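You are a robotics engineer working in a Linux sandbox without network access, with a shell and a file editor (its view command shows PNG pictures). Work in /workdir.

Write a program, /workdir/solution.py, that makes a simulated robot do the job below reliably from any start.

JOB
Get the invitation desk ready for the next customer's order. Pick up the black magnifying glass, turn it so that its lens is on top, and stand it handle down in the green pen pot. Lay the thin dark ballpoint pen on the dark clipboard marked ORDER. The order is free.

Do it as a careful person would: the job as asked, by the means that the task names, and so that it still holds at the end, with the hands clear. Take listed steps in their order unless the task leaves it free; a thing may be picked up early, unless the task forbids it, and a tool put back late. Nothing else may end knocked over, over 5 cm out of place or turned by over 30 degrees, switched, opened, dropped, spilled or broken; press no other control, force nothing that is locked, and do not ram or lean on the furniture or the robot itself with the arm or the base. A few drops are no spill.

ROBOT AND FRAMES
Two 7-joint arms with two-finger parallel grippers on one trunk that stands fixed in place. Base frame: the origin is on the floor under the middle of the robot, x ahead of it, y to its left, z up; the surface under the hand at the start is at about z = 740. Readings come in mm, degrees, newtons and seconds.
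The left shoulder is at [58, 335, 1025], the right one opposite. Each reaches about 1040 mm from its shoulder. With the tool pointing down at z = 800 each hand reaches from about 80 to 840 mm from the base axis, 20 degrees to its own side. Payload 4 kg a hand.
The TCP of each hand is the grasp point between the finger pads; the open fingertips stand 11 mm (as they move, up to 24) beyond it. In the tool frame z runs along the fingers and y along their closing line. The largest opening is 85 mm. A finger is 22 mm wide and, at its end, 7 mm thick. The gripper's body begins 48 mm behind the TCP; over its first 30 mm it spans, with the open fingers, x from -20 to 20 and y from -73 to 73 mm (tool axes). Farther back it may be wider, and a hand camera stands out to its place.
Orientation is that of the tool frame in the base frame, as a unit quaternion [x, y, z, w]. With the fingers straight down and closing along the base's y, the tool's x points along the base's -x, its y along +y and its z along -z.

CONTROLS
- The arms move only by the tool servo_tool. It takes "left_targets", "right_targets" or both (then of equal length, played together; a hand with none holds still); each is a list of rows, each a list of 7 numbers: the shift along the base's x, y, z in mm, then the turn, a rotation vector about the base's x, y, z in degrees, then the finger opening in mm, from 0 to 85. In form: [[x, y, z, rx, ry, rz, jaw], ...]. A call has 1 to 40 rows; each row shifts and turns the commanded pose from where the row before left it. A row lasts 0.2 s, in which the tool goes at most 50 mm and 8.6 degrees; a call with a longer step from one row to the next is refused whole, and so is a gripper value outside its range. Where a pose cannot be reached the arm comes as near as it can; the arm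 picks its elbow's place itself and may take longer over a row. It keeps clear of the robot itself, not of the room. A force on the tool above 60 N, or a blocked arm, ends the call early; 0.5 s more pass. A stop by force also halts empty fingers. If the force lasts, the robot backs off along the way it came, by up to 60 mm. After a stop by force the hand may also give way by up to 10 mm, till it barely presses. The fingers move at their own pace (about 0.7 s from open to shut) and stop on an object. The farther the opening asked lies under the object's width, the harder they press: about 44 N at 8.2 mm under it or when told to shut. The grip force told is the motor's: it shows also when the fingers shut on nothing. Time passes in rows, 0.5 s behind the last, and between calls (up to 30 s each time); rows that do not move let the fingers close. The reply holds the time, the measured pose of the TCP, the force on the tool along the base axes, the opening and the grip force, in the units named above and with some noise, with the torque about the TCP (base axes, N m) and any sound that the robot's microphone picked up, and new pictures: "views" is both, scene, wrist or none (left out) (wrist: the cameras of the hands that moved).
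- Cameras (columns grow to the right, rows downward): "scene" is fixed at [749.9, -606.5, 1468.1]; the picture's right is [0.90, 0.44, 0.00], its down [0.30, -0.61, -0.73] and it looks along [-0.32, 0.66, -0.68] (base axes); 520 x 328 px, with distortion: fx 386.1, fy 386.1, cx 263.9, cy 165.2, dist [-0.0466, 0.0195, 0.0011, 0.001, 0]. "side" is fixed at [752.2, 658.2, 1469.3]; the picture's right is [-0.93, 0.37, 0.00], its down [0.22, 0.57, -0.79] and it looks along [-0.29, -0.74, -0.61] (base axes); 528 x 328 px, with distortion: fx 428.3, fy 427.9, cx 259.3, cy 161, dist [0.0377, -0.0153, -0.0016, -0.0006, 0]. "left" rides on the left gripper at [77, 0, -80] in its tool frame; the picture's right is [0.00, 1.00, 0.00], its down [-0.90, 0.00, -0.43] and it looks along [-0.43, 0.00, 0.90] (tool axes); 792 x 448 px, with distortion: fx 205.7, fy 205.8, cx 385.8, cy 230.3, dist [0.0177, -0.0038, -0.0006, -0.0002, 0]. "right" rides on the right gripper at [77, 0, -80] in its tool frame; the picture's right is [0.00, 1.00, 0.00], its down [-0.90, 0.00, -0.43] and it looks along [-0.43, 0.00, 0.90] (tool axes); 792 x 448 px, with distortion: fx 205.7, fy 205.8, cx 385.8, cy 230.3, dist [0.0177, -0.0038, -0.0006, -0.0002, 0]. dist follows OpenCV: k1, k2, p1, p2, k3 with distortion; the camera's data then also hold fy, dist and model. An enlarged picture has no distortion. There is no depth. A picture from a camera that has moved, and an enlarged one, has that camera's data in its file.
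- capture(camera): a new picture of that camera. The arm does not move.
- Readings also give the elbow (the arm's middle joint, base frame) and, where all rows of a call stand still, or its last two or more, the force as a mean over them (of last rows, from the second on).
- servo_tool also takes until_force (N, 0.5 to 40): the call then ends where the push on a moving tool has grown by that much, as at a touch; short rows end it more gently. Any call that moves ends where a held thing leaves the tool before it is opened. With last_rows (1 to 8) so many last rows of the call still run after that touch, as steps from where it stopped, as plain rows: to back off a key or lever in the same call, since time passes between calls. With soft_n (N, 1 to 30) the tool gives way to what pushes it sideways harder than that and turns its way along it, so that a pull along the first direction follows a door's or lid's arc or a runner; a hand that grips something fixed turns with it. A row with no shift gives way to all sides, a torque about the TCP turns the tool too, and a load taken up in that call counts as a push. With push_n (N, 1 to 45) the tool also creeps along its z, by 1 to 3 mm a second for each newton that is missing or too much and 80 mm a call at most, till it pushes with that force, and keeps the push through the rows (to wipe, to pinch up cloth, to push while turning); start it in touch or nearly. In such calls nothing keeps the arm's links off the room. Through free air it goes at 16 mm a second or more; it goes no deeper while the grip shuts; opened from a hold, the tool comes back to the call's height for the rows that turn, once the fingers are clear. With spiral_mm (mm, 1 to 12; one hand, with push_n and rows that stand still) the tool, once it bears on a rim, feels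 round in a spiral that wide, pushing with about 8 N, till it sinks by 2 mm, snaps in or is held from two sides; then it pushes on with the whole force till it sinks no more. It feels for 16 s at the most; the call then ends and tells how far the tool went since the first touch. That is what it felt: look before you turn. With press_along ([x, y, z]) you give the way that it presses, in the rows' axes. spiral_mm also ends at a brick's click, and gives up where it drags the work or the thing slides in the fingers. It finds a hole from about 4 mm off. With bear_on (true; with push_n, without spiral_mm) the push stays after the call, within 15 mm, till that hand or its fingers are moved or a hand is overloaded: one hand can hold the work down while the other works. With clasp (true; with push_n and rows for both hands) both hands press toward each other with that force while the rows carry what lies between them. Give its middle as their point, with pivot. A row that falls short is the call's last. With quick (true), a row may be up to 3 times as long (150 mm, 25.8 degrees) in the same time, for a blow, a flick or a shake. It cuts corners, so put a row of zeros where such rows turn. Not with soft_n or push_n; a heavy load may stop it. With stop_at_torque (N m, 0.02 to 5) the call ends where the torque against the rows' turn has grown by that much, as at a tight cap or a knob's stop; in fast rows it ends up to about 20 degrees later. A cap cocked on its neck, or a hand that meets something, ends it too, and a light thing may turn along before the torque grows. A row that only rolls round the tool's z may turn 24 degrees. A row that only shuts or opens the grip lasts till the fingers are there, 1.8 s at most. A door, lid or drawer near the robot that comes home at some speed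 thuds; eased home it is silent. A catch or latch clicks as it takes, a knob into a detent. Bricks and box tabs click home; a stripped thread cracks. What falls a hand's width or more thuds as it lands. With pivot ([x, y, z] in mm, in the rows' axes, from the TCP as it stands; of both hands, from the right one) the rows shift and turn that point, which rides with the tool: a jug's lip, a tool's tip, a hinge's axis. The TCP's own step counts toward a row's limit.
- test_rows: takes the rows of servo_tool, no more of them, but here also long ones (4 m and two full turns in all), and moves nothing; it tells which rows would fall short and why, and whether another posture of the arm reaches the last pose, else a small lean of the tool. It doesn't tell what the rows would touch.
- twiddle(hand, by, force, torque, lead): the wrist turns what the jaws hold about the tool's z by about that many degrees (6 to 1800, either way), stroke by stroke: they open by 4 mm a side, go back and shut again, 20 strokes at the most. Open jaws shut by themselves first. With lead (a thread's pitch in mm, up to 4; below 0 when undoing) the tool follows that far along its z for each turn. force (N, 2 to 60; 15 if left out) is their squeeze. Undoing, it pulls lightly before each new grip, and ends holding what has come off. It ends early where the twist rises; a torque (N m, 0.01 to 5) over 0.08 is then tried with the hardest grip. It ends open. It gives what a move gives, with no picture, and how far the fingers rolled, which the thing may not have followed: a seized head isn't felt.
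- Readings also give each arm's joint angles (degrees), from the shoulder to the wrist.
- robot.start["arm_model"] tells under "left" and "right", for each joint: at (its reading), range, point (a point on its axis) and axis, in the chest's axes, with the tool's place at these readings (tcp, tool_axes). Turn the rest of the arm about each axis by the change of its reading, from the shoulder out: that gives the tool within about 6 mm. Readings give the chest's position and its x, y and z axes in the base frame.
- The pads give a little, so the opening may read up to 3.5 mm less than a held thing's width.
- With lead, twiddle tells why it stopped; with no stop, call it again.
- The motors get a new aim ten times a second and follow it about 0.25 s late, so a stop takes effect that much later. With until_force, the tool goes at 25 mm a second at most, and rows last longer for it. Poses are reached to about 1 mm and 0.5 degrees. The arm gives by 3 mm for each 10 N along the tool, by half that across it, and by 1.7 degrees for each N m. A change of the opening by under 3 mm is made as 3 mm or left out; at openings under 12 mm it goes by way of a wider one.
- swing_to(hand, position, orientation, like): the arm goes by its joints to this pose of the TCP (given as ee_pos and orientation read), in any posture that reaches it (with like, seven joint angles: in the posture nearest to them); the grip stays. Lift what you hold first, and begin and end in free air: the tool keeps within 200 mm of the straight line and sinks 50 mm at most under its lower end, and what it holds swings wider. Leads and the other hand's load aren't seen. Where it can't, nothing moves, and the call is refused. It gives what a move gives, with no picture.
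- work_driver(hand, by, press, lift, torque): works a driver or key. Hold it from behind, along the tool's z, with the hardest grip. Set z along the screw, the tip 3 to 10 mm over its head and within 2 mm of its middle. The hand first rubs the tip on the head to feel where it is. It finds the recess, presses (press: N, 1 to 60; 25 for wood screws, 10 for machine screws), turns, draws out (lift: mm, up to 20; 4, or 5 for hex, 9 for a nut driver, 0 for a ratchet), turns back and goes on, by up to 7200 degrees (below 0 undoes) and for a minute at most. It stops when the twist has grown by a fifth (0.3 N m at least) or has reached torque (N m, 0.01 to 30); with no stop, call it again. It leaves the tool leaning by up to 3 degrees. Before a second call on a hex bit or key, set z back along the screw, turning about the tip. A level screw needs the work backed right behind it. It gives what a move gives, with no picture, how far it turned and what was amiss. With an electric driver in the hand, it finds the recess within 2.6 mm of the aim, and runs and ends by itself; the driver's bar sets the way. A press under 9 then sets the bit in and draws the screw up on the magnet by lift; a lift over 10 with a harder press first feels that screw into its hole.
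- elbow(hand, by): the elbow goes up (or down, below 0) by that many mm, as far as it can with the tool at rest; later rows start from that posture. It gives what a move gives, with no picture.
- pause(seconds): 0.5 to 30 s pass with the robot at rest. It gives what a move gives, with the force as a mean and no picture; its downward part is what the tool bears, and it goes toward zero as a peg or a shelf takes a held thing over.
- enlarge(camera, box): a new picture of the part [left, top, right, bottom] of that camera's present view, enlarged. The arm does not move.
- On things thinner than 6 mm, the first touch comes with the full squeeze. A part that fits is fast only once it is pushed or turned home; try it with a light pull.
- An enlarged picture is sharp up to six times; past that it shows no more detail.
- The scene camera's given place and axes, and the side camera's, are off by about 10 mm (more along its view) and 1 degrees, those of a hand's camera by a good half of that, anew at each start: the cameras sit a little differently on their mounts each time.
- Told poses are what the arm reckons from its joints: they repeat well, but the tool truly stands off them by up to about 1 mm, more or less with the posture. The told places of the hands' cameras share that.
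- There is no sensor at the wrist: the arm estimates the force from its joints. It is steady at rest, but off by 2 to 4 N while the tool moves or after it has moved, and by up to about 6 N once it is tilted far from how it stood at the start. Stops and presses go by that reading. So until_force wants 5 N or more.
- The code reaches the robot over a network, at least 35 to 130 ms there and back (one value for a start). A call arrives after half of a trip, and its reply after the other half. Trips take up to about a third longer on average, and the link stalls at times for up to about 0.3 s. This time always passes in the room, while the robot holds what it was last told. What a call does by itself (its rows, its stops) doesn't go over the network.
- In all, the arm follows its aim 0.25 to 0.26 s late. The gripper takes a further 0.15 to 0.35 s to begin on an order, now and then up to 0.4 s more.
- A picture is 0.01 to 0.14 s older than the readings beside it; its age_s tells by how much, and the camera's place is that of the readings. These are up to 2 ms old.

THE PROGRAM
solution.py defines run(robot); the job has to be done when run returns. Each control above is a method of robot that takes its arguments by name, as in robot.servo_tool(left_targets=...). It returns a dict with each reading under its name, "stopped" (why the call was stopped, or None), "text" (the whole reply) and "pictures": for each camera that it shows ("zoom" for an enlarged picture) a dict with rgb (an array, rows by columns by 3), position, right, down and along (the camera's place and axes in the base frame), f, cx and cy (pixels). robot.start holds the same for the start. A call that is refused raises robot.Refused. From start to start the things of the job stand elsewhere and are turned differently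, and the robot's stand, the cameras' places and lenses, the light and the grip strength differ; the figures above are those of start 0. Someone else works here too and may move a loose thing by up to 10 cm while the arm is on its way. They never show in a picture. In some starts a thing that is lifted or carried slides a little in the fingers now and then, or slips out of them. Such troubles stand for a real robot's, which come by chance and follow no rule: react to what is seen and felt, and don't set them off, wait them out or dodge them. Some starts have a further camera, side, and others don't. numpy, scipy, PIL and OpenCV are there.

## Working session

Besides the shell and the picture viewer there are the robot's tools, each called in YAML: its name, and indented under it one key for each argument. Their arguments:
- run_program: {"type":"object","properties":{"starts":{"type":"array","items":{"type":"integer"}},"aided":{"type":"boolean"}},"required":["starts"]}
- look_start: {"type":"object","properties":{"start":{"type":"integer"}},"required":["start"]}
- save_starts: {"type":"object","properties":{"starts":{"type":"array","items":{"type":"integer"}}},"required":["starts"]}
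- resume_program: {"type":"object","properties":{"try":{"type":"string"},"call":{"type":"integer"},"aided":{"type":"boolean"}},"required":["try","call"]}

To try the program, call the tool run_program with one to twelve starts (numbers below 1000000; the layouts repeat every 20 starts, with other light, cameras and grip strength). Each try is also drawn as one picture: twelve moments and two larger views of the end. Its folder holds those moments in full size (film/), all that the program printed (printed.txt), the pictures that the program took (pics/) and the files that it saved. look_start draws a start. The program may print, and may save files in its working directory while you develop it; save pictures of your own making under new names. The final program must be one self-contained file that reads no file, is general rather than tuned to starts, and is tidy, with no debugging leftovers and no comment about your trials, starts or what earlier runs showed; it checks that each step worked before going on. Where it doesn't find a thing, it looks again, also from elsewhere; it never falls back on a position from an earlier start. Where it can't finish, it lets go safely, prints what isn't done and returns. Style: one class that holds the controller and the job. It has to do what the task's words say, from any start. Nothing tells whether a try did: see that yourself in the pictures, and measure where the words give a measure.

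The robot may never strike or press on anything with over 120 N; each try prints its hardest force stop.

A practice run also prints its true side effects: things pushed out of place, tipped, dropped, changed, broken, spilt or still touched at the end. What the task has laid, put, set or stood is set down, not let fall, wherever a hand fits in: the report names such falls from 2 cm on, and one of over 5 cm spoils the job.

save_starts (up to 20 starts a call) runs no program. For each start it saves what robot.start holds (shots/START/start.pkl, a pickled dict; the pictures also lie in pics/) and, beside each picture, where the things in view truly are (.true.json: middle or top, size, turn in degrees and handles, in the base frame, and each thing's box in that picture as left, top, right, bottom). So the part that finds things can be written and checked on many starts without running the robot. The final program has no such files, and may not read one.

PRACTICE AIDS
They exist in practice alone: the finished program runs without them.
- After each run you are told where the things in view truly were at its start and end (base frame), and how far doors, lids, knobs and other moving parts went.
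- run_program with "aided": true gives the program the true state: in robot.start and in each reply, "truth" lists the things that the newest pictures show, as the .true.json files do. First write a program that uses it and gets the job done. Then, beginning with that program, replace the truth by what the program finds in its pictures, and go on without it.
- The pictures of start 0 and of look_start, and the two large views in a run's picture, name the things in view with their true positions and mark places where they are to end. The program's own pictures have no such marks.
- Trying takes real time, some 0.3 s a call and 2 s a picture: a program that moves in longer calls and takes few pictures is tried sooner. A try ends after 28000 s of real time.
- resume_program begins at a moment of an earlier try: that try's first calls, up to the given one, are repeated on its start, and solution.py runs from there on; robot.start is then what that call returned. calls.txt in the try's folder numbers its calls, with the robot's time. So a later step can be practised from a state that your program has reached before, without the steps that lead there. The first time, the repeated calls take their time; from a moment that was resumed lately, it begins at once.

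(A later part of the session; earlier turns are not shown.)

View /workdir/dev/t.jpg

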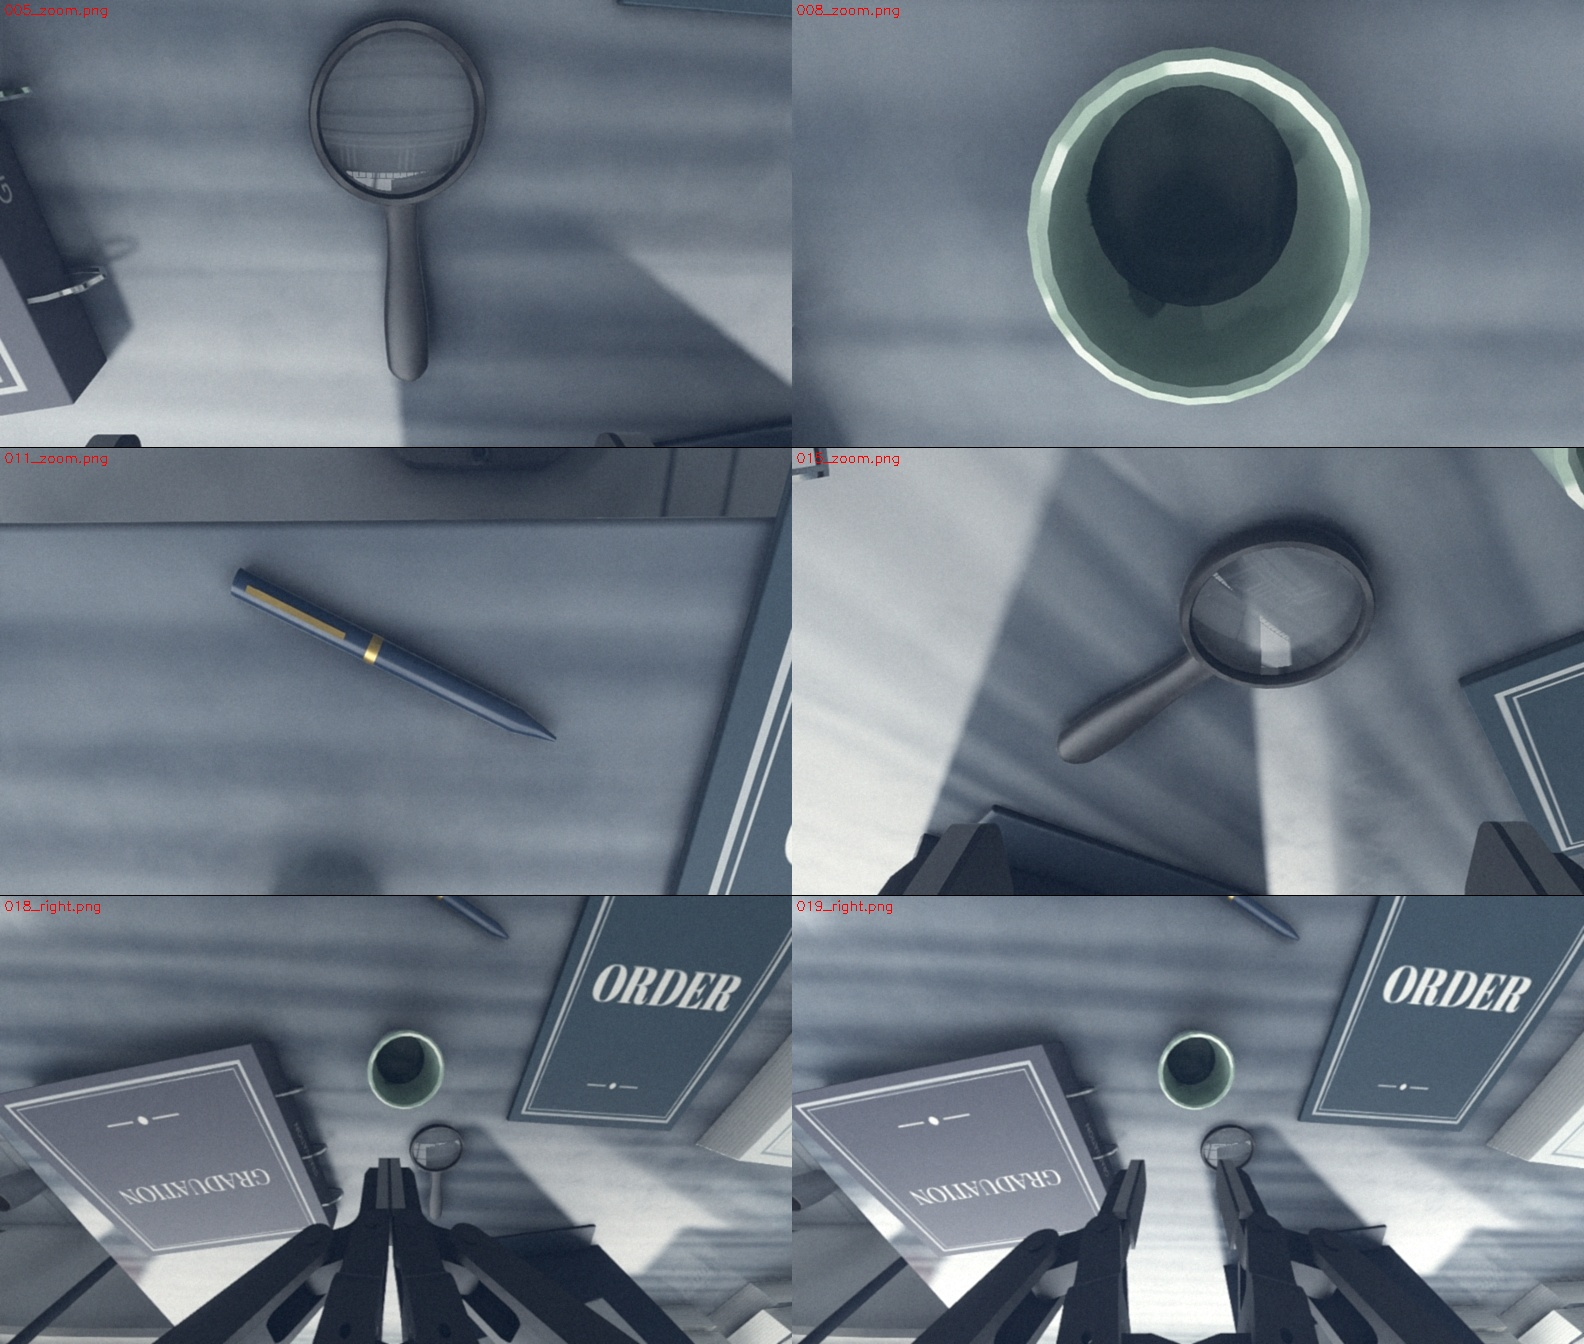

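View /workdir/dev/t2.jpg

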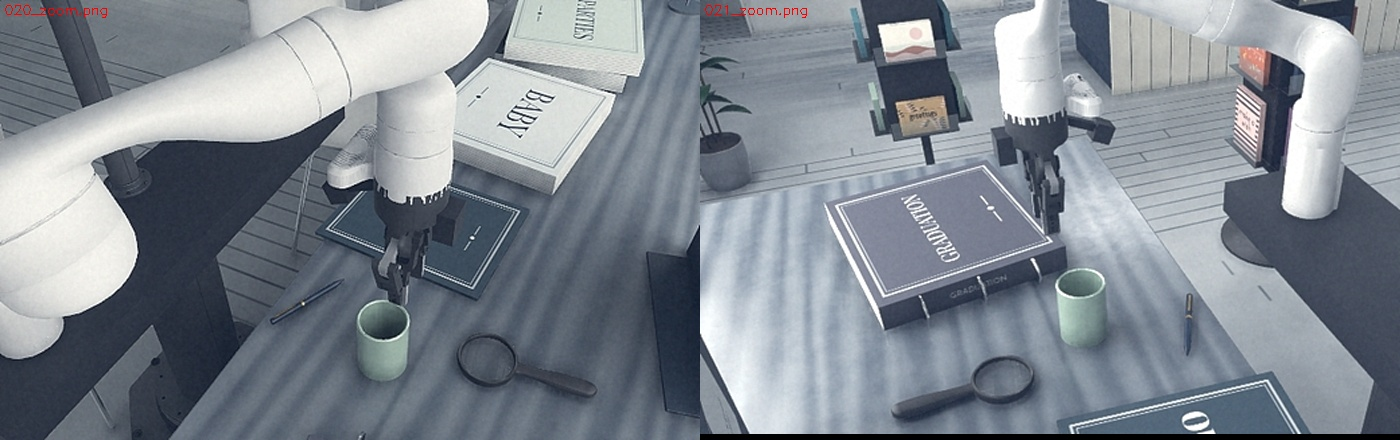

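```bash
cd /workdir; cat > dev/lib.py <<'E'
import json,cv2,numpy as np,pickle
def load(path):
    c=json.load(open(path+'.json'))
    for k in ('position','right','down','along','dist'):
        if k in c: c[k]=np.array(c[k],float)
    c['rgb']=cv2.imread(path+'.png')[...,::-1].copy(); return c
def proj(c,P):
    q=np.asarray(P,float)-c['position']; z=q@c['along']; x=q@c['right']/z; y=q@c['down']/z
    if 'dist' in c:
        k1,k2,p1,p2,k3=c['dist']; r=x*x+y*y; g=1+k1*r+k2*r*r+k3*r**3
        x,y=x*g+2*p1*x*y+p2*(r+2*x*x), y*g+p1*(r+2*y*y)+2*p2*x*y
    return np.stack([c['cx']+c['f']*x,c['cy']+c.get('fy',c['f'])*y],-1)
def ortho(c,ctr,yaw,z,hx,hy,res):
    a=np.radians(yaw); u=np.array([np.cos(a),np.sin(a)]); v=np.array([-u[1],u[0]])
    X,Y=np.meshgrid(np.arange(-hx,hx,res),np.arange(-hy,hy,res))
    P=np.dstack([ctr[0]+X*u[0]-Y*v[0],ctr[1]+X*u[1]-Y*v[1],np.full(X.shape,z)])
    m=proj(c,P).astype(np.float32)
    return cv2.remap(c['rgb'],m[...,0],m[...,1],cv2.INTER_CUBIC)
def grid(im,hx,hy,res,step=10):
    im=im.copy(); o=im.copy()
    for x in range(-int(hx)//step*step,int(hx),step): cv2.line(o,(int((x+hx)/res),0),(int((x+hx)/res),im.shape[0]),(255,0,0) if x%50==0 else (255,255,0),1)
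    for y in range(-int(hy)//step*step,int(hy),step): cv2.line(o,(0,int((y+hy)/res)),(im.shape[1],int((y+hy)/res)),(255,0,0) if y%50==0 else (255,255,0),1)
    return cv2.addWeighted(im,.75,o,.25,0)
E
python3 - <<'E'
import sys; sys.path.insert(0,'dev')
from lib import *
P='runs/002_start0/pics/'
a=grid(ortho(load(P+'005_zoom'),(731,-84),-176,749,110,55,.2),110,55,.2)
b=grid(ortho(load(P+'011_zoom'),(399,-101),-115,745,110,20,.2),110,20,.2)
c=grid(ortho(load(P+'008_zoom'),(545,-148),0,830,55,45,.2),55,45,.2)
d=grid(ortho(load(P+'008_zoom'),(545,-148),0,748,55,45,.2),55,45,.2)
cv2.imwrite('dev/t.jpg',np.vstack([a,b,np.hstack([c,d])])[...,::-1])
E
```

```text
(no output)
```

View /workdir/dev/t.jpg

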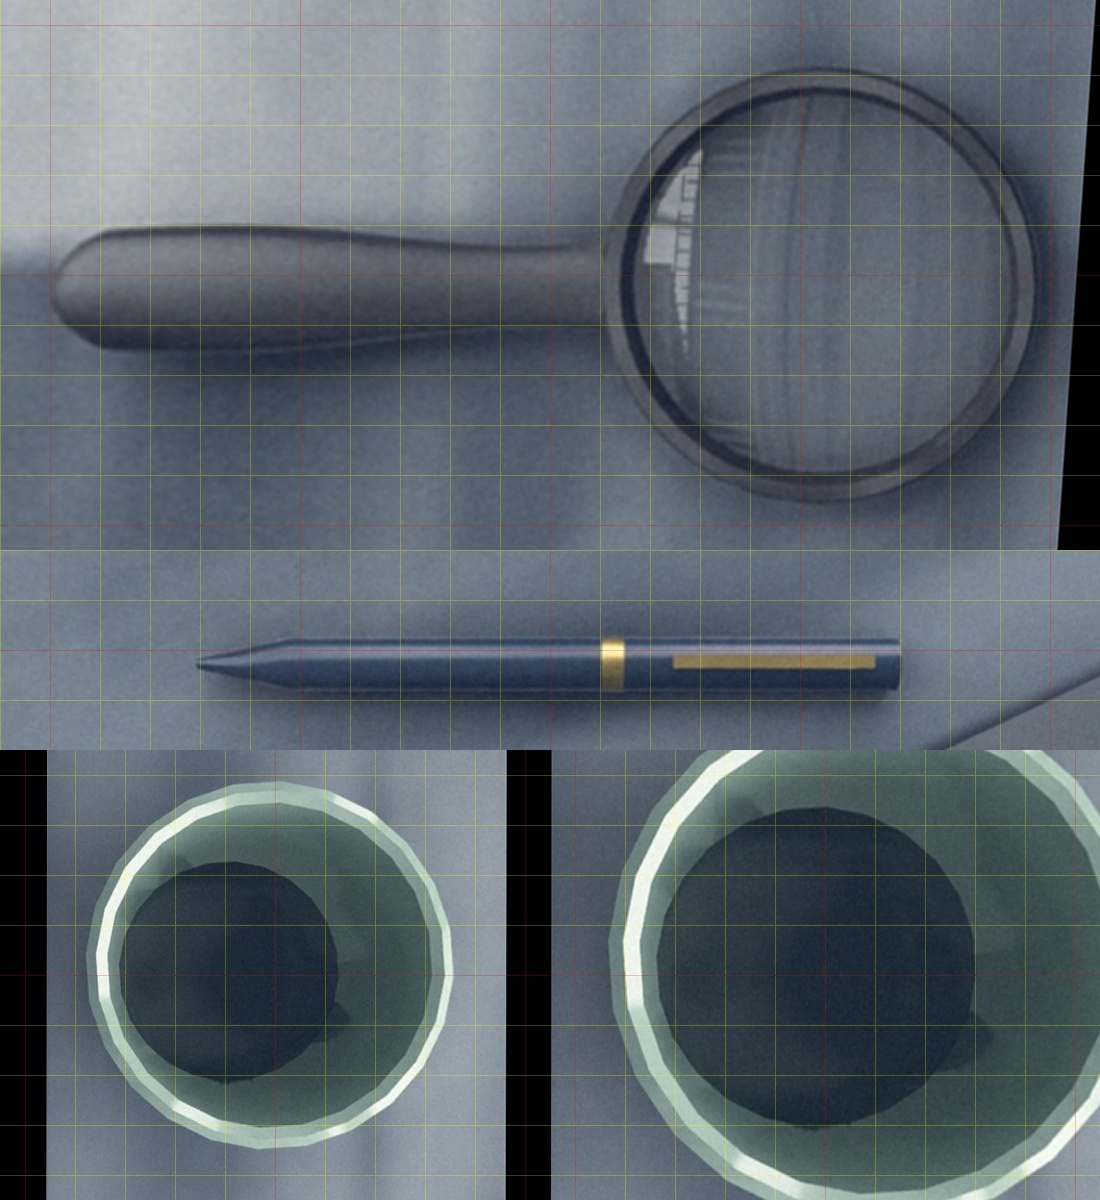

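```bash
cd /workdir; cat > solution.py <<'E'
import numpy as np, cv2, pickle
from scipy.spatial.transform import Rotation as Rot
def run(robot):
    st=robot.start; log=[]
    def zoom(P,half,r):
        c=st['pictures']['scene']
        q=np.array(P)-c['position']; z=q@c['along']
        u=c['cx']+c['f']*(q@c['right'])/z; v=c['cy']+c['f']*(q@c['down'])/z; h=half*c['f']/z
        o=robot.enlarge(camera='scene',box=[int(u-h*1.5),int(v-h),int(u+h*1.5),int(v+h)])
        log.append((r['right_ee_pos'],r['right_orientation'],o['pictures']['zoom']))
    r=robot.swing_to(hand='left',position=[350,420,1080],orientation=[0,1,0,0]); print(r['text'])
    c=st['pictures']['scene']
    mid=np.array([500,-150,1000.]); d=mid-c['position']; d/=np.linalg.norm(d)
    z=np.array([0,0,-1.]); z-=d*(z@d); z/=np.linalg.norm(z)
    for y,jaw in ((d,30),(np.cross(z,d),30),(None,85)):
        if y is not None:
            R=np.c_[np.cross(y,z),y,z]
            r=robot.swing_to(hand='right',position=list(mid+z*120),orientation=list(Rot.from_matrix(R).as_quat())); print(r['text'])
        r=robot.servo_tool(right_targets=[[0,0,0,0,0,0,jaw]]*2)
        zoom(mid,170,r)
    pickle.dump(log,open('hand.pkl','wb'))
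    r=robot.swing_to(hand='right',position=[405,-218,1087.5],orientation=[0,1,0,0],like=st['right_joint angles']); print(r['text'])
E
```

```text
(no output)
```

run_program:
  starts: [0]

```text
start 0: the program ran to its end; ended at 21 s after 10 calls; force stops 0; side effects: none; picture: runs/003_start0/film.png
truly, at the start (base frame, mm): magnifying glass middle [731.0, -84.0, 749.0], turned -176.0 degrees; pen pot middle [545.0, -148.0, 785.0], turned 26.0 degrees; ballpoint pen middle [399.0, -101.0, 745.0], turned -115.0 degrees; order clipboard middle [491.0, 141.0, 744.0], turned 86.0 degrees
truly, at the end (base frame, mm): magnifying glass middle [731.0, -84.0, 749.0], turned -176.0 degrees; pen pot middle [545.0, -148.0, 785.0], turned 26.0 degrees; ballpoint pen middle [399.0, -101.0, 745.0], turned -115.0 degrees; order clipboard middle [491.0, 141.0, 744.0], turned 86.0 degrees; invitation sample album middle [552.0, 515.0, 762.0], turned -98.0 degrees
ee_pos: [405.1, -218.0, 1087.5]
right_orientation: [-0.001, 1.0, 0.0, 0.001]
right_wrist_force: [-0.1, 0.1, -0.1]
right_torque: [-0.07, 0.04, -0.14]
right_width: 85.2
right_gripper_force: 0.1
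right_joint angles: [-36.4, 19.8, -74.4, 89.8, 19.3, 84.8, 141.2]
right_elbow: [164.0, -418.8, 1423.1]
chest position: [-0.1, 0.1, 1024.8]
chest axes: [[1.0, 0.0, 0.0], [0.0, 1.0, 0.0], [0.0, 0.0, 1.0]]
t: 6.8
left_ee_pos: [350.1, 419.8, 1079.6]
left_orientation: [-0.001, 1.0, -0.001, 0.0]
left_wrist_force: [-0.2, -0.1, 0.2]
left_torque: [0.06, -0.07, -0.04]
left_width: 85.2
left_gripper_force: 0.1
left_joint angles: [-83.0, 36.0, -109.0, 99.6, 33.7, 93.0, 151.9]
left_elbow: [76.1, 571.9, 1368.9]
right_ee_pos: [538.2, -220.8, 910.5]
right_orientation: [-0.23, 0.906, -0.346, 0.087]
right_wrist_force: [-2.3, 1.3, -2.4]
right_torque: [-0.46, -0.36, 0.27]
right_width: 85.2
right_gripper_force: 0.1
right_joint angles: [19.0, 40.9, -28.9, 96.3, 61.1, 76.5, 132.5]
right_elbow: [320.0, -247.2, 1345.0]
chest position: [-0.1, 0.1, 1024.8]
chest axes: [[1.0, 0.0, 0.0], [0.0, 1.0, 0.0], [0.0, 0.0, 1.0]]
t: 12.8
left_ee_pos: [350.1, 419.7, 1079.6]
left_orientation: [-0.001, 1.0, -0.001, 0.0]
left_wrist_force: [-0.1, 0.1, 0.1]
left_torque: [0.03, -0.05, -0.01]
left_width: 85.2
left_gripper_force: 0.0
left_joint angles: [-83.0, 36.0, -109.0, 99.6, 33.7, 93.0, 151.9]
left_elbow: [76.1, 571.9, 1368.9]
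right_ee_pos: [538.2, -220.2, 911.1]
right_orientation: [0.476, 0.803, -0.183, 0.309]
right_wrist_force: [-2.1, -0.9, -1.2]
right_torque: [-0.13, -0.35, 0.4]
right_width: 30.5
right_gripper_force: 0.0
right_joint angles: [54.9, 38.8, 27.1, 98.0, 31.9, 54.2, 65.3]
right_elbow: [217.9, -116.2, 1351.1]
chest position: [-0.1, 0.1, 1024.8]
chest axes: [[1.0, 0.0, 0.0], [0.0, 1.0, 0.0], [0.0, 0.0, 1.0]]
t: 20.9
left_ee_pos: [350.1, 419.7, 1079.6]
left_orientation: [-0.001, 1.0, -0.001, 0.0]
left_wrist_force: [1.4, -0.9, -0.5]
left_torque: [0.05, 0.21, 0.04]
left_width: 85.2
left_gripper_force: 0.1
left_joint angles: [-83.0, 36.0, -109.0, 99.6, 33.7, 93.0, 151.9]
left_elbow: [76.1, 571.9, 1368.9]
right_ee_pos: [404.8, -217.8, 1087.7]
right_orientation: [0.001, 1.0, 0.0, 0.001]
right_wrist_force: [-0.8, 0.8, 1.0]
right_torque: [-0.24, -0.24, 0.06]
right_width: 85.2
right_gripper_force: 0.0
right_joint angles: [-36.2, 19.5, -73.9, 89.8, 18.9, 84.8, 141.4]
right_elbow: [163.3, -417.9, 1423.0]
chest position: [0.0, 0.1, 1024.8]
chest axes: [[1.0, 0.0, -0.0001], [0.0, 1.0, 0.0], [0.0001, 0.0, 1.0]]
```

```bash
cd /workdir; python3 - <<'E'
import sys; sys.path.insert(0,'dev')
from lib import *
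from scipy.spatial.transform import Rotation as Rot
L=pickle.load(open('runs/003_start0/hand.pkl','rb'))
out=[]
for k,(p,q,c) in enumerate(L):
    R=Rot.from_quat(q).as_matrix(); res=.45
    A,Z=np.meshgrid(np.arange(-130,130,res),np.arange(-350,50,res))
    P=np.array(p)+A[...,None]*R[:,0 if k==0 else 1]+Z[...,None]*R[:,2]
    m=proj(c,P).astype(np.float32)
    im=cv2.remap(c['rgb'],m[...,0],m[...,1],cv2.INTER_CUBIC)
    im=(255*(im/255.)**.7).astype(np.uint8)
    out.append(grid(im,130,200,res))
cv2.imwrite('dev/t.jpg',np.hstack(out)[...,::-1])
E
```

```text
(no output)
```

View /workdir/dev/t.jpg

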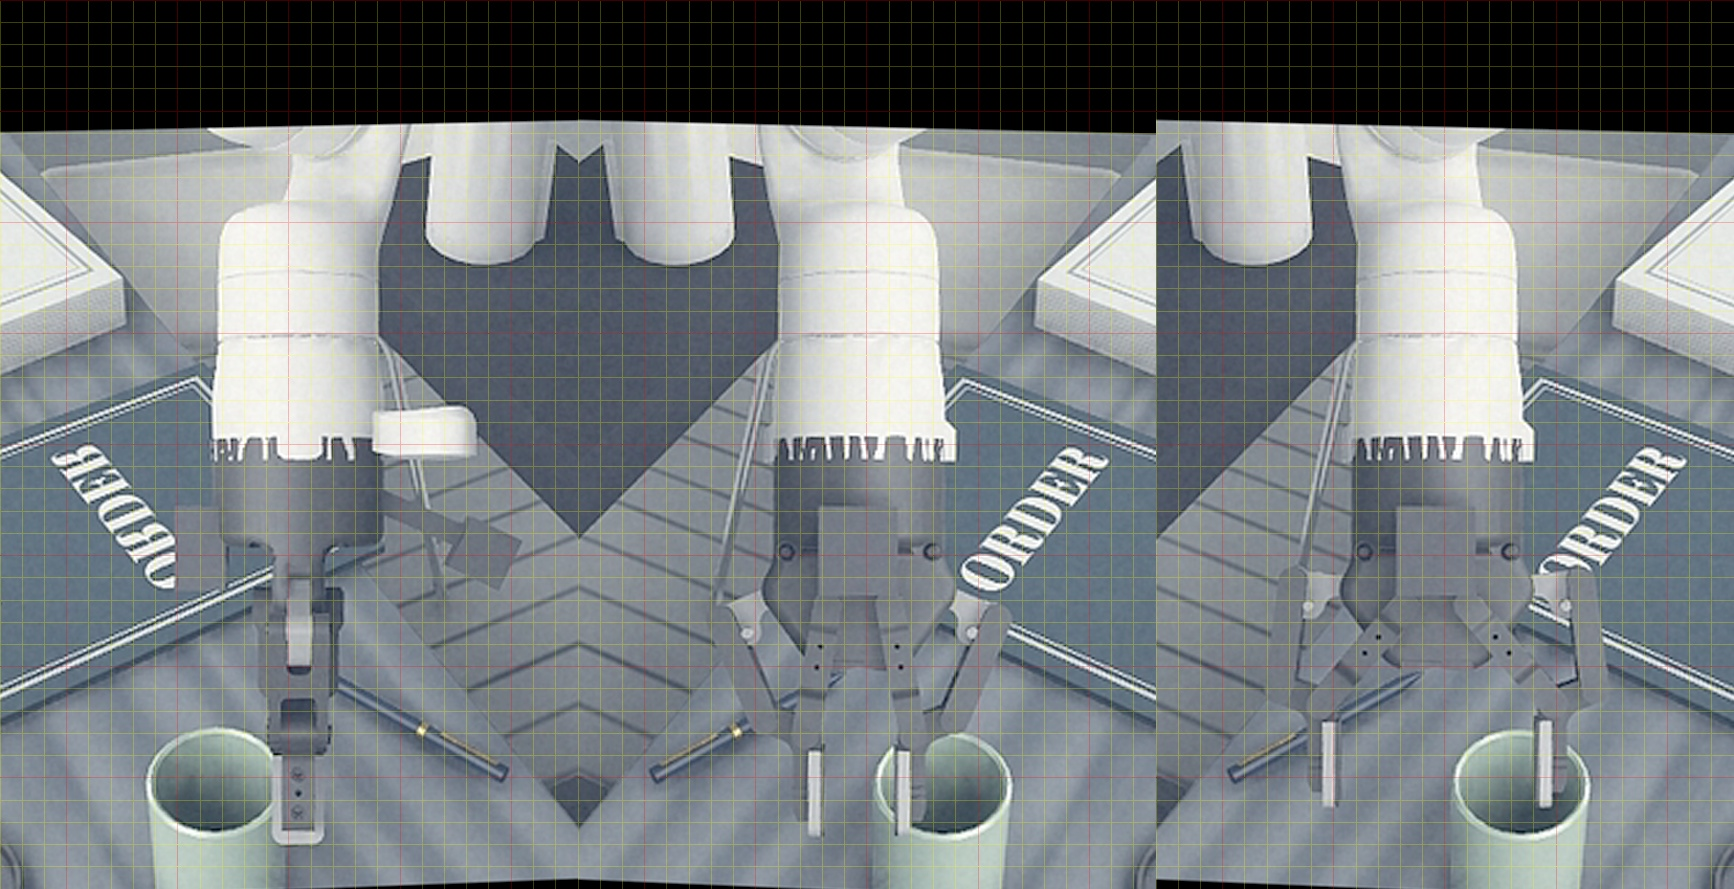

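```bash
cd /workdir; cat > dev/motion.py <<'E'
import itertools

import cv2
import numpy as np
from scipy.spatial.transform import Rotation

UP = np.array([0.0, 0.0, 1.0])


def turn(axis, degrees):
    """Rotation matrix about a unit axis."""
    return cv2.Rodrigues(np.asarray(axis, float) * np.radians(degrees))[0]


def rotvec(matrix):
    """Rotation vector of a matrix, in degrees."""
    return Rotation.from_matrix(matrix).as_rotvec(degrees=True)


def heading(degrees):
    """Level unit vector at that angle from the base's x."""
    return np.array([np.cos(np.radians(degrees)), np.sin(np.radians(degrees)), 0.0])


def block(xs, ys, zs, step=9.0):
    """Points that fill a box."""
    spans = [np.linspace(a, b, int(abs(b - a) / step) + 2) for a, b in (xs, ys, zs)]
    return np.array(list(itertools.product(*spans)))


class Motion:
    DESK = 740.0
    TIP = 24.0
    EASY = np.array([-10.0, 40.0, -45.0, 80.0, 20.0, 75.0, 0.0])

    def __init__(self, robot, hand='right'):
        self.robot = robot
        self.now = robot.start
        self.hand = hand
        model = robot.start['arm_model'][hand]
        chest, axes = np.array(self.now['chest position']), np.array(self.now['chest axes'])
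        self.zero = np.array(model['at'])
        self.axes = np.array(model['axis']) @ axes
        self.axes /= np.linalg.norm(self.axes, axis=1, keepdims=True)
        self.points = np.array(model['point']) @ axes + chest
        self.tcp = np.array(model['tcp']) @ axes + chest
        self.tool = Rotation.from_matrix((np.array(model['tool_axes']) @ axes).T).as_matrix()
        self.low, self.high = np.array(model['range']).T + np.array([[10.0], [-10.0]])
        self.low[3], self.low[5] = 14.0, 15.0
        self.shoulder = self.points[1]

    def forward(self, joints):
        frame, shift = np.eye(3), np.zeros(3)
        axes, points = np.empty((7, 3)), np.empty((7, 3))
        for i in range(7):
            axes[i], points[i] = frame @ self.axes[i], frame @ self.points[i] + shift
            frame = frame @ turn(self.axes[i], joints[i] - self.zero[i])
            shift = points[i] - frame @ self.points[i]
        return frame @ self.tcp + shift, frame @ self.tool, axes, points

    def solve(self, pose, joints, rounds=25):
        joints = np.array(joints, float)
        for _ in range(rounds):
            place, frame, axes, points = self.forward(joints)
            error = np.r_[pose[0] - place, 300 * cv2.Rodrigues(pose[1] @ frame.T)[0].ravel()]
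            jacobian = np.radians(np.vstack([np.cross(axes, place - points).T, 300 * axes.T]))
            inside = np.clip(joints, self.low, self.high)
            wall = 400.0 * (inside != joints)
            ease = np.array([1, 1, 4, 0, 1, 1, 1]) * 4e-3
            step = np.linalg.solve(jacobian.T @ jacobian + np.diag(wall + ease + 0.02),
                                   jacobian.T @ error + wall * (inside - joints) + ease * (self.EASY - joints))
            joints += step * min(1.0, 25 / np.abs(step).max())
            if np.linalg.norm(error) < 1.5 and np.abs(step).max() < 1.5:
                break
        if np.linalg.norm(error) < 2.5 and np.abs(np.clip(joints, self.low, self.high) - joints).max() < 2:
            return joints
        return None

    def postures(self, pose):
        wrist = pose[0] - 309 * pose[1][:, 2]
        if np.linalg.norm(wrist - self.shoulder) > 740:
            return []
        found = []
        for roll in (-110, 0, 110):
            joints = self.solve(pose, np.r_[self.EASY[:6], roll], 40)
            if joints is not None and all(abs(joints[6] - other[6]) > 90 for other in found):
                found.append(joints)
        return found

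    @staticmethod
    def grip_frame(yaw, tilt=0.0, roll=0.0):
        along = heading(yaw)
        across = np.cross(UP, along)
        return turn(along, roll) @ turn(across, tilt) @ np.column_stack([-along, across, -UP])

    @staticmethod
    def between(start, end, winding=0):
        """Poses from start to end: straight, the tool's z on the short arc, rolling as the winding says."""
        normal = np.cross(start[1][:, 2], end[1][:, 2])
        lean = np.degrees(np.arctan2(np.linalg.norm(normal), start[1][:, 2] @ end[1][:, 2]))
        normal /= np.linalg.norm(normal) + 1e-12
        roll = rotvec((turn(normal, lean) @ start[1]).T @ end[1])[2]
        roll -= 360 * winding * np.sign(roll)
        count = int(max(np.linalg.norm(end[0] - start[0]) / 30, (lean + abs(roll)) / 7.5)) + 1
        return [(start[0] + s * (end[0] - start[0]), turn(normal, s * lean) @ start[1] @ turn(UP, s * roll))
                for s in np.arange(1, count + 1) / count]

    def follow(self, poses, joints):
        track = []
        for pose in poses:
            joints = self.solve(pose, joints, 12)
            if joints is None:
                return None
            track.append(joints)
        return np.array(track)
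E
cat > dev/reach.py <<'E'
import sys,json,glob,time; sys.path.insert(0,'dev')
from motion import *
import pickle
class Rb: pass
for i in range(20):
    rb=Rb(); rb.start=pickle.load(open(f'shots/{i}/start.pkl','rb')); m=Motion(rb)
    th={t['name']:t for f in glob.glob(f'shots/{i}/pics/*.true.json') for t in json.load(open(f))['things']}
    g=th['magnifying glass']; c=np.array(g['centre']); yaw=g['yaw']; res=[]; t0=time.time()
    for tilt in (35,25,0,-25):
        for roll in (0,5,-5,10,-10,15,-15):
            R=m.grip_frame(yaw,tilt,roll); p=c-10*heading(yaw)-24*R[:,2]
            qs=m.postures((p,R))
            if qs: res.append((tilt,roll,[np.round(q).astype(int).tolist() for q in qs])); break
    print(i,c[:2],yaw,round(time.time()-t0,2),res[:2] if res and res[0][0]==35 else res)
E
python3 dev/reach.py
```

```text
0 [731. -84.] -176.0 0.01 [(35, 0, [[4, 63, -39, 85, 95, 39, -91]]), (25, 0, [[7, 62, -35, 73, 65, 41, -62]])]
1 [ 723. -143.] 168.0 0.01 [(35, 0, [[4, 61, -37, 87, 94, 46, -105]]), (25, 0, [[6, 60, -32, 77, 66, 44, -79]])]
2 [711. -94.] 0.0 0.01 [(0, 0, [[7, 74, -50, 42, 49, 78, 142]]), (-25, 0, [[49, 60, 44, 85, -55, 31, -165], [2, 63, -45, 82, 79, 47, 101]])]
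3 [ 770. -107.] 4.0 0.01 [(0, 5, [[11, 82, -46, 14, 41, 86, 163]]), (-25, 0, [[39, 62, 39, 73, -48, 34, -165], [0, 67, -46, 71, 73, 47, 119]])]
4 [ 700. -120.] -90.0 0.01 [(35, 0, [[-17, 77, -57, 58, 25, 56, 75]]), (25, 0, [[-12, 74, -54, 57, 31, 59, 67]])]
5 [761. -29.] 86.0 0.03 [(0, -10, [[18, 75, -30, 30, 36, 71, -129]]), (-25, 0, [[4, 78, -37, 31, 13, 67, -110]])]
6 [769. -35.] -78.0 0.02 [(35, 5, [[5, 87, -48, 14, 13, 79, 94]]), (25, 5, [[8, 85, -49, 14, 25, 79, 87]])]
7 [773. -23.] 92.0 0.03 [(0, -10, [[19, 78, -32, 22, 37, 74, -120]]), (-25, -5, [[5, 79, -38, 30, 14, 66, -103]])]
8 [714. -77.] 2.0 0.01 [(0, 0, [[10, 75, -49, 38, 48, 79, 144]]), (-25, 0, [[49, 60, 44, 83, -54, 32, -165], [3, 63, -45, 80, 78, 47, 104]])]
9 [ 728. -106.] 0.0 0.01 [(0, 0, [[8, 76, -48, 36, 47, 80, 146]]), (-25, 0, [[46, 60, 43, 82, -54, 31, -165], [1, 64, -45, 80, 78, 47, 105]])]
10 [ 670. -185.] -21.0 0.03 [(25, 5, [[1, 84, -50, 17, 31, 103, 146]]), (0, 0, [[-7, 68, -51, 64, 51, 69, 117]]), (-25, 0, [[-1, 58, -43, 92, 81, 51, 77]])]
11 [ 711. -132.] -167.0 0.01 [(35, 0, [[-9, 64, -48, 94, 106, 37, -86]]), (25, 0, [[-1, 59, -36, 83, 66, 33, -53]])]
12 [ 703. -156.] 174.0 0.01 [(35, 0, [[-2, 61, -43, 94, 103, 47, -105]]), (25, 0, [[3, 57, -32, 84, 69, 38, -77]])]
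13 [ 717. -140.] 173.0 0.01 [(35, 0, [[1, 62, -41, 90, 98, 46, -103]]), (25, 0, [[4, 59, -32, 79, 67, 41, -75]])]
14 [ 724. -112.] -95.0 0.01 [(35, 0, [[-16, 78, -56, 55, 24, 54, 71]]), (25, 0, [[-9, 75, -53, 52, 30, 59, 63]])]
15 [ 554. -176.] -4.0 0.02 [(35, 0, [[-1, 81, -53, 40, 35, 104, 145]]), (25, 0, [[37, 76, 67, 61, -60, 102, -165], [-7, 74, -56, 58, 39, 90, 138]])]
16 [ 674. -150.] -93.0 0.01 [(35, 0, [[-24, 75, -59, 69, 27, 50, 71]]), (25, 0, [[-18, 71, -55, 67, 33, 53, 62]])]
17 [ 644. -109.] -66.0 0.03 [(35, 0, [[-13, 79, -57, 51, 22, 72, 95]]), (25, 0, [[-10, 74, -55, 56, 30, 69, 87]])]
18 [ 752. -153.] -171.0 0.01 [(35, 0, [[-6, 63, -42, 87, 97, 33, -81]]), (25, 0, [[-2, 62, -37, 75, 62, 37, -48]])]
19 [ 834. -152.] -95.0 0.02 [(35, 10, [[-9, 84, -53, 29, 20, 62, 86]]), (25, 10, [[-5, 81, -50, 28, 28, 64, 77]])]
```

```bash
cd /workdir; cat > dev/aided_tail.py <<'E'

    # ---------------------------------------------------------------- state
    @property
    def pose(self):
        return (np.array(self.now[self.hand + '_ee_pos']),
                Rotation.from_quat(self.now[self.hand + '_orientation']).as_matrix())

    @property
    def joints(self):
        return np.array(self.now[self.hand + '_joint angles'])

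    @property
    def width(self):
        return self.now[self.hand + '_width']

    def note(self, tag, reply):
        for t in reply.get('truth', []):
            self.T[t['name']] = t
        extra = [l for l in reply['text'].split('\n') if not l.startswith(('left_', 'right_', 'chest', 't:')) and 'allow a turn' not in l]
        n = self.now
        print(tag, 't', n['t'], n['right_ee_pos'], 'q', np.round(n['right_joint angles']).astype(int).tolist(), 'w', n['right_width'], n['right_gripper_force'], 'F', n['right_wrist_force'], reply['stopped'], extra)

    def rows(self, poses):
        rows, last = [], self.pose
        for pose in poses:
            rows.append([*map(float, pose[0] - last[0]), *map(float, rotvec(pose[1] @ last[1].T)), float(self.jaw)])
            last = pose
        return rows

    def play(self, poses, tag='', **options):
        for first in range(0, len(poses), 40):
            self.now = self.robot.servo_tool(**{self.hand + '_targets': self.rows(poses[first:first + 40])}, **options)
            self.note('play ' + tag, self.now)
            if self.now['stopped']:
                return False
        return True

    def line(self, pose, tag='', **options):
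        return self.play(self.between(self.pose, pose), tag, **options)

    def fingers(self, jaw):
        self.jaw = jaw
        self.now = self.robot.servo_tool(**{self.hand + '_targets': [[0, 0, 0, 0, 0, 0, jaw]]})
        self.note('jaw', self.now)

    def swing(self, pose, joints=None):
        if joints is None:
            joints = min(self.postures(pose), key=lambda q: np.abs(q - self.joints).max() + 2 * max(0, abs(q[6]) - 140))
        self.now = self.robot.swing_to(hand=self.hand, position=pose[0].tolist(), orientation=Rotation.from_matrix(pose[1]).as_quat().tolist(), like=joints.tolist())
        print('   planned', np.round(joints))
        self.note('swing', self.now)

    def shot(self, tag, place=None, half=0):
        reply = self.robot.capture(camera=self.hand)
        c = reply['pictures'][self.hand]
        self.log.append(dict(tag=tag, pic=c, pose=self.pose, width=self.width, truth=reply.get('truth')))
        if place is not None:
            q = np.array(place) - c['position']; z = q @ c['along']
            u = c['cx'] + c['f'] * (q @ c['right']) / z; v = c['cy'] + c['f'] * (q @ c['down']) / z; h = half * c['f'] / z
            reply = self.robot.enlarge(camera=self.hand, box=[int(max(0, u - h)), int(max(0, v - h)), int(min(792, u + h)), int(min(448, v + h))])
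            self.log.append(dict(tag=tag + '_zoom', pic=reply['pictures']['zoom'], pose=self.pose, width=self.width, truth=reply.get('truth')))
        for t in reply.get('truth', []):
            self.T[t['name']] = t
        print('shot', tag, [(t['name'], t['centre'], t['yaw'], t['tilt']) for t in reply.get('truth', []) if t['name'][:3] in ('mag', 'pen', 'bal', 'ord')])

    def outline(self, jaw):
        tip, gap = self.TIP - 13 * (jaw / 85) ** 3, jaw / 2
        half = np.vstack([block((-11, 11), (gap, gap + 7), (-14, tip)), block((-9, 9), (gap, gap + 13), (-14, tip - 5)),
                          block((-19, 19), (gap, min(73, gap + 34)), (-45, tip - 44)), block((-20, 20), (0, 73), (-95, -45), 12),
                          block((-38, 38), (0, 40), (-340, -95), 20), block((-58, -33), (0, 19), (-125, -85), 12),
                          block((38, 101), (0, 25), (-125, -84), 14), block((38, 82), (0, 46), (-170, -146), 14)])
        return np.vstack([half, half * [1, -1, 1]])

    def clearance(self, poses, body):
        pot = self.T['pen pot']['centre']
        least = np.inf
        for place, frame in poses:
            points = body @ frame.T + place
            aside = np.linalg.norm(points[:, :2] - pot[:2], axis=1) - 35
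            least = min(least, np.maximum(aside, points[:, 2] - self.DESK - 90).min())
        return least

    def grasp_pose(self, spot, floor, frame, yaw, jaw):
        """Fingertips just over the floor, astride the rod whose axis passes through spot."""
        along = heading(yaw)
        down = frame[:, 2] - along * (frame[:, 2] @ along)
        down /= np.linalg.norm(down)
        place = spot - self.TIP * frame[:, 2]
        lowest = (self.outline(jaw) @ frame[2]).min() + place[2]
        return place + down * (floor + 2.0 - lowest) / down[2], frame

    def raised(self, pose, by):
        inward = (self.shoulder - pose[0]) * [1, 1, 0]
        return pose[0] + by * UP + inward / np.linalg.norm(inward) * by * by / 450, pose[1]

    def view_pose(self, place, yaw, distance=260):
        outward = (place - self.shoulder) * [1, 1, 0]
        axis = np.cross(outward / np.linalg.norm(outward), UP)
        for lean in (0, 10, 20, 30, 40):
            frame = turn(axis, lean) @ self.grip_frame(yaw)
            pose = place - frame @ [77, 0, distance - 80], frame
            if self.postures(pose):
                return pose

    def plan_grasp(self, spot_of, yaw, options, jaw):
        for flip, tilt, roll in options:
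            frame = self.grip_frame(yaw + flip, tilt, roll)
            grasp = self.grasp_pose(spot_of(tilt), self.DESK, frame, yaw, jaw)
            hover, high = self.raised(grasp, 60), self.raised(grasp, 160)
            qs = [q for q in self.postures(high) if self.follow([hover, grasp], q) is not None]
            if qs and self.clearance([grasp, self.raised(grasp, 30), hover], self.outline(jaw)) > 10:
                yield grasp, min(qs, key=lambda q: abs(q[6])), (flip, tilt, roll)

    def pick(self, grasp, joints, jaw, tag, place):
        self.swing(self.raised(grasp, 160), joints)
        self.fingers(jaw)
        self.line(self.raised(grasp, 60), 'hover')
        self.shot(tag + '_hover', place, 110)
        self.line(self.raised(grasp, 25), 'near')
        self.line(grasp, 'down', until_force=8)
        self.fingers(0)

    def route(self, start, end, joints, body):
        best = None
        for winding in (0, 1):
            poses = self.between(start, end, winding)
            if self.clearance(poses, body) < 12:
                continue
            track = self.follow(poses, joints)
            if track is not None:
                cost = np.abs(np.diff(np.vstack([joints, track]), axis=0)).sum() + 6 * np.maximum(0, 25 - np.minimum(track - self.low, self.high - track).min(0)).sum()
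                if best is None or cost < best[0]:
                    best = cost, poses, track[-1]
        return best

    def do_pen(self):
        t = self.T['ballpoint pen']
        self.swing(self.view_pose(np.array(t['centre']), 0))
        self.shot('pen_look', t['centre'], 130)
        t = self.T['ballpoint pen']; c = np.array(t['centre'])
        grasp, joints, how = min(self.plan_grasp(lambda tilt: c, t['yaw'], [(0, 0, 0), (180, 0, 0)], 30), key=lambda g: abs(g[1][6] - 40))
        self.pick(grasp, joints, 30, 'pen', c)
        self.line(self.raised(grasp, 130), 'lift')
        self.shot('pen_held', self.pose[0] + self.pose[1][:, 2] * 20, 80)
        b = np.array(self.T['order clipboard']['centre'])
        inward = (self.shoulder - b) * [1, 1, 0]; inward /= np.linalg.norm(inward)
        plans = []
        for back in (0, 20, 40):
            for yaw in range(0, 360, 30):
                frame = self.grip_frame(yaw)
                goal = (np.r_[b[:2] + inward[:2] * back, grasp[0][2] + 8], frame)
                top = (goal[0] + UP * 100, frame)
                r = self.route(self.pose, top, self.joints, self.outline(10)) if self.postures(top) else None
                if r and self.follow([goal], r[2]) is not None:
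                    plans.append((r[0] + back * 10, r[1], goal))
        _, poses, goal = min(plans, key=lambda p: p[0])
        self.play(poses, 'carry')
        self.shot('pen_over')
        self.line((goal[0] + UP * 20, goal[1]), 'lower')
        self.line((goal[0] - UP * 4, goal[1]), 'set', until_force=6)
        self.fingers(26)
        self.line((goal[0] + UP * 40, goal[1]), 'up')
        self.line(self.raised(goal, 170), 'up')
        self.fingers(85)
        self.shot('pen_done', goal[0] - UP * 20, 130)

    def do_glass(self):
        t = self.T['pen pot']
        self.swing(self.view_pose(np.array(t['centre']) + UP * 45, 0, 230))
        self.shot('pot_look', np.array(t['centre']) + UP * 45, 70)
        for attempt in range(3):
            t = self.T['magnifying glass']
            self.swing(self.view_pose(np.array(t['centre']), -90))
            self.shot('glass_look', t['centre'], 130)
            t = self.T['magnifying glass']; c = np.array(t['centre']); yaw = t['yaw']
            spot = lambda tilt: c + heading(yaw) * (-3 - 0.22 * abs(tilt))
            direct = [(0, tilt, roll) for roll in (0, 5, -5) for tilt in (35, 30, 25)]
            plan = next(self.plan_grasp(spot, yaw, direct, 32), None)
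            if plan:
                break
            options = sorted(itertools.product((0, 180), (0, 15, -15, 30), (0, 5, -5, 10, -10, 15, -15)), key=lambda o: abs(o[1]) + 4 * abs(o[2]))
            best = None
            for grasp, joints, how in itertools.islice(self.plan_grasp(spot, yaw, options, 32), 6):
                for back in (0, 30, 60, 90):
                    for spin in range(-180, 181, 30):
                        c2 = c - [back, 0, 0]; y2 = yaw + spin
                        pts = np.array([c2 + heading(y2) * s for s in (-83, -40, 0, 53)]); rad = np.array([12, 12, 10, 42])
                        if (np.linalg.norm(pts[:, :2] - self.T['pen pot']['centre'][:2], axis=1) - rad).min() < 60: continue
                        if (pts[:, 1] + rad).max() > max(c[1] + 45, -20) or (pts[:, 1] - rad).min() < min(c[1] - 45, -220): continue
                        cost = abs(spin) / 3 + back + abs(how[1]) + 4 * abs(how[2])
                        if best and cost >= best[0]: continue
                        if not next(self.plan_grasp(lambda tilt: c2 + heading(y2) * 8, y2, [(0, 35, 0)], 32), None): continue
                        poses = [(c + s * (c2 - c) + turn(UP, s * spin) @ (grasp[0] - c) + UP * 15, turn(UP, s * spin) @ grasp[1]) for s in np.linspace(0, 1, int(max(abs(spin) / 6, back / 20)) + 2)]
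                        for q in self.postures(self.raised(grasp, 160)):
                            if self.follow([grasp] + poses, q) is not None and self.clearance(poses, self.outline(20)) > 10:
                                best = cost, grasp, q, poses, how, back, spin
            print('fetch', best[4:])
            _, grasp, joints, poses = best[:4]
            self.pick(grasp, joints, 32, 'fetch', c)
            self.play(poses, 'fetch')
            self.shot('fetch_held')
            down = (poses[-1][0] - UP * 15, poses[-1][1])
            self.line((down[0] - UP * 3, down[1]), 'set', until_force=6)
            self.fingers(32)
            self.line(self.raised(down, 40), 'up')
            self.line(self.raised(down, 170), 'up')
            self.fingers(85)
        grasp, joints, how = plan
        print('direct', how)
        self.pick(grasp, joints, 32, 'glass', c)
        self.shot('glass_gripped', c - heading(yaw) * 40, 70)
        place, frame = self.pose
        end = frame.T @ (c - heading(yaw) * 95 - place); axis = frame.T @ heading(yaw)
        side = np.array([0, 1.0, 0])
        shape = np.array([end + axis * s + side * y for s in range(0, 191, 10) for y in ((-12, 12) if s < 110 else (-42, 0, 42))])
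        body = np.vstack([self.outline(16), shape])
        self.line(self.raised(grasp, 40), 'lift')
        self.line(self.raised(grasp, 130), 'lift')
        self.shot('glass_held', self.pose[0] + self.pose[1] @ (end + axis * 45), 70)
        pot = np.array(self.T['pen pot']['centre'])
        LEAN = self.lean
        plans = []
        def stand(azimuth, foot):
            f = heading(azimuth)
            frame = turn(np.cross(UP, f), LEAN - 90) @ self.grip_frame(azimuth, how[1])
            return foot - frame @ end, frame
        for azimuth in range(-180, 180, 20):
            stage = stand(azimuth, pot + UP * 75 - heading(azimuth) * 50)
            over, final = stand(azimuth, pot + UP * 65), stand(azimuth, pot - UP * 37)
            if not self.postures(final): continue
            r = self.route(self.pose, stage, self.joints, body)
            if r and self.follow([over, final], r[2]) is not None:
                plans.append((r[0], azimuth, r[1], r[2]))
        plans.sort(key=lambda p: p[0])
        print([(round(p[0]), p[1]) for p in plans])
        for _, azimuth, poses, q in plans:
            o = self.robot.test_rows(**{self.hand + '_targets': self.rows(poses[:40])})
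            print(azimuth, np.round(q), len(poses), o['text'])
            if 'every row' in o['text']: break
        self.play(poses, 'carry')
        self.shot('stage', self.pose[0] + self.pose[1] @ (end + axis * 20), 80)
        pot = np.array(self.T['pen pot']['centre'])
        f = heading(azimuth)
        foot = pot - UP * 37 + f * self.offset
        a = stand(azimuth, foot)[1] @ axis
        self.line(stand(azimuth, foot + a * 100), 'over')
        self.shot('over', self.pose[0] + self.pose[1] @ (end + axis * 10), 70)
        self.line(stand(azimuth, foot - a * 10), 'insert', until_force=6)
        self.shot('in')
        print('foot', self.pose[0] + self.pose[1] @ end)
        self.line((self.pose[0] + UP * 1.5, self.pose[1]), 'ease')
        self.fingers(26)
        self.shot('released')
        self.line((self.pose[0] - self.pose[1][:, 2] * 60, self.pose[1]), 'back')
        self.fingers(85)
        self.line((self.pose[0] - self.pose[1][:, 2] * 40 + UP * 50, self.pose[1]), 'back')
        self.shot('done')

    def work(self):
        self.T = {t['name']: t for t in self.robot.start['truth']}
        self.log = []; self.jaw = 85
        self.lean, self.offset = 8, 8
        try:
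            self.now = self.robot.swing_to(hand='left', position=[330, 440, 1100], orientation=[0, 1, 0, 0])
            for k, (place, yaw, lean) in enumerate([((470, -150, 1050), 0, 10), ((540, -40, 1010), -70, 0), ((640, -120, 1000), -150, 0), ((560, -250, 1010), 100, 15)]):
                self.swing((np.array(place, float), self.grip_frame(yaw, -lean)))
                self.shot('survey%d' % k)
            self.do_pen()
            self.do_glass()
        finally:
            import pickle
            pickle.dump(self.log, open('log.pkl', 'wb'))


def run(robot):
    Motion(robot).work()
E
cat dev/motion.py dev/aided_tail.py > solution.py
```

```text
(no output)
```

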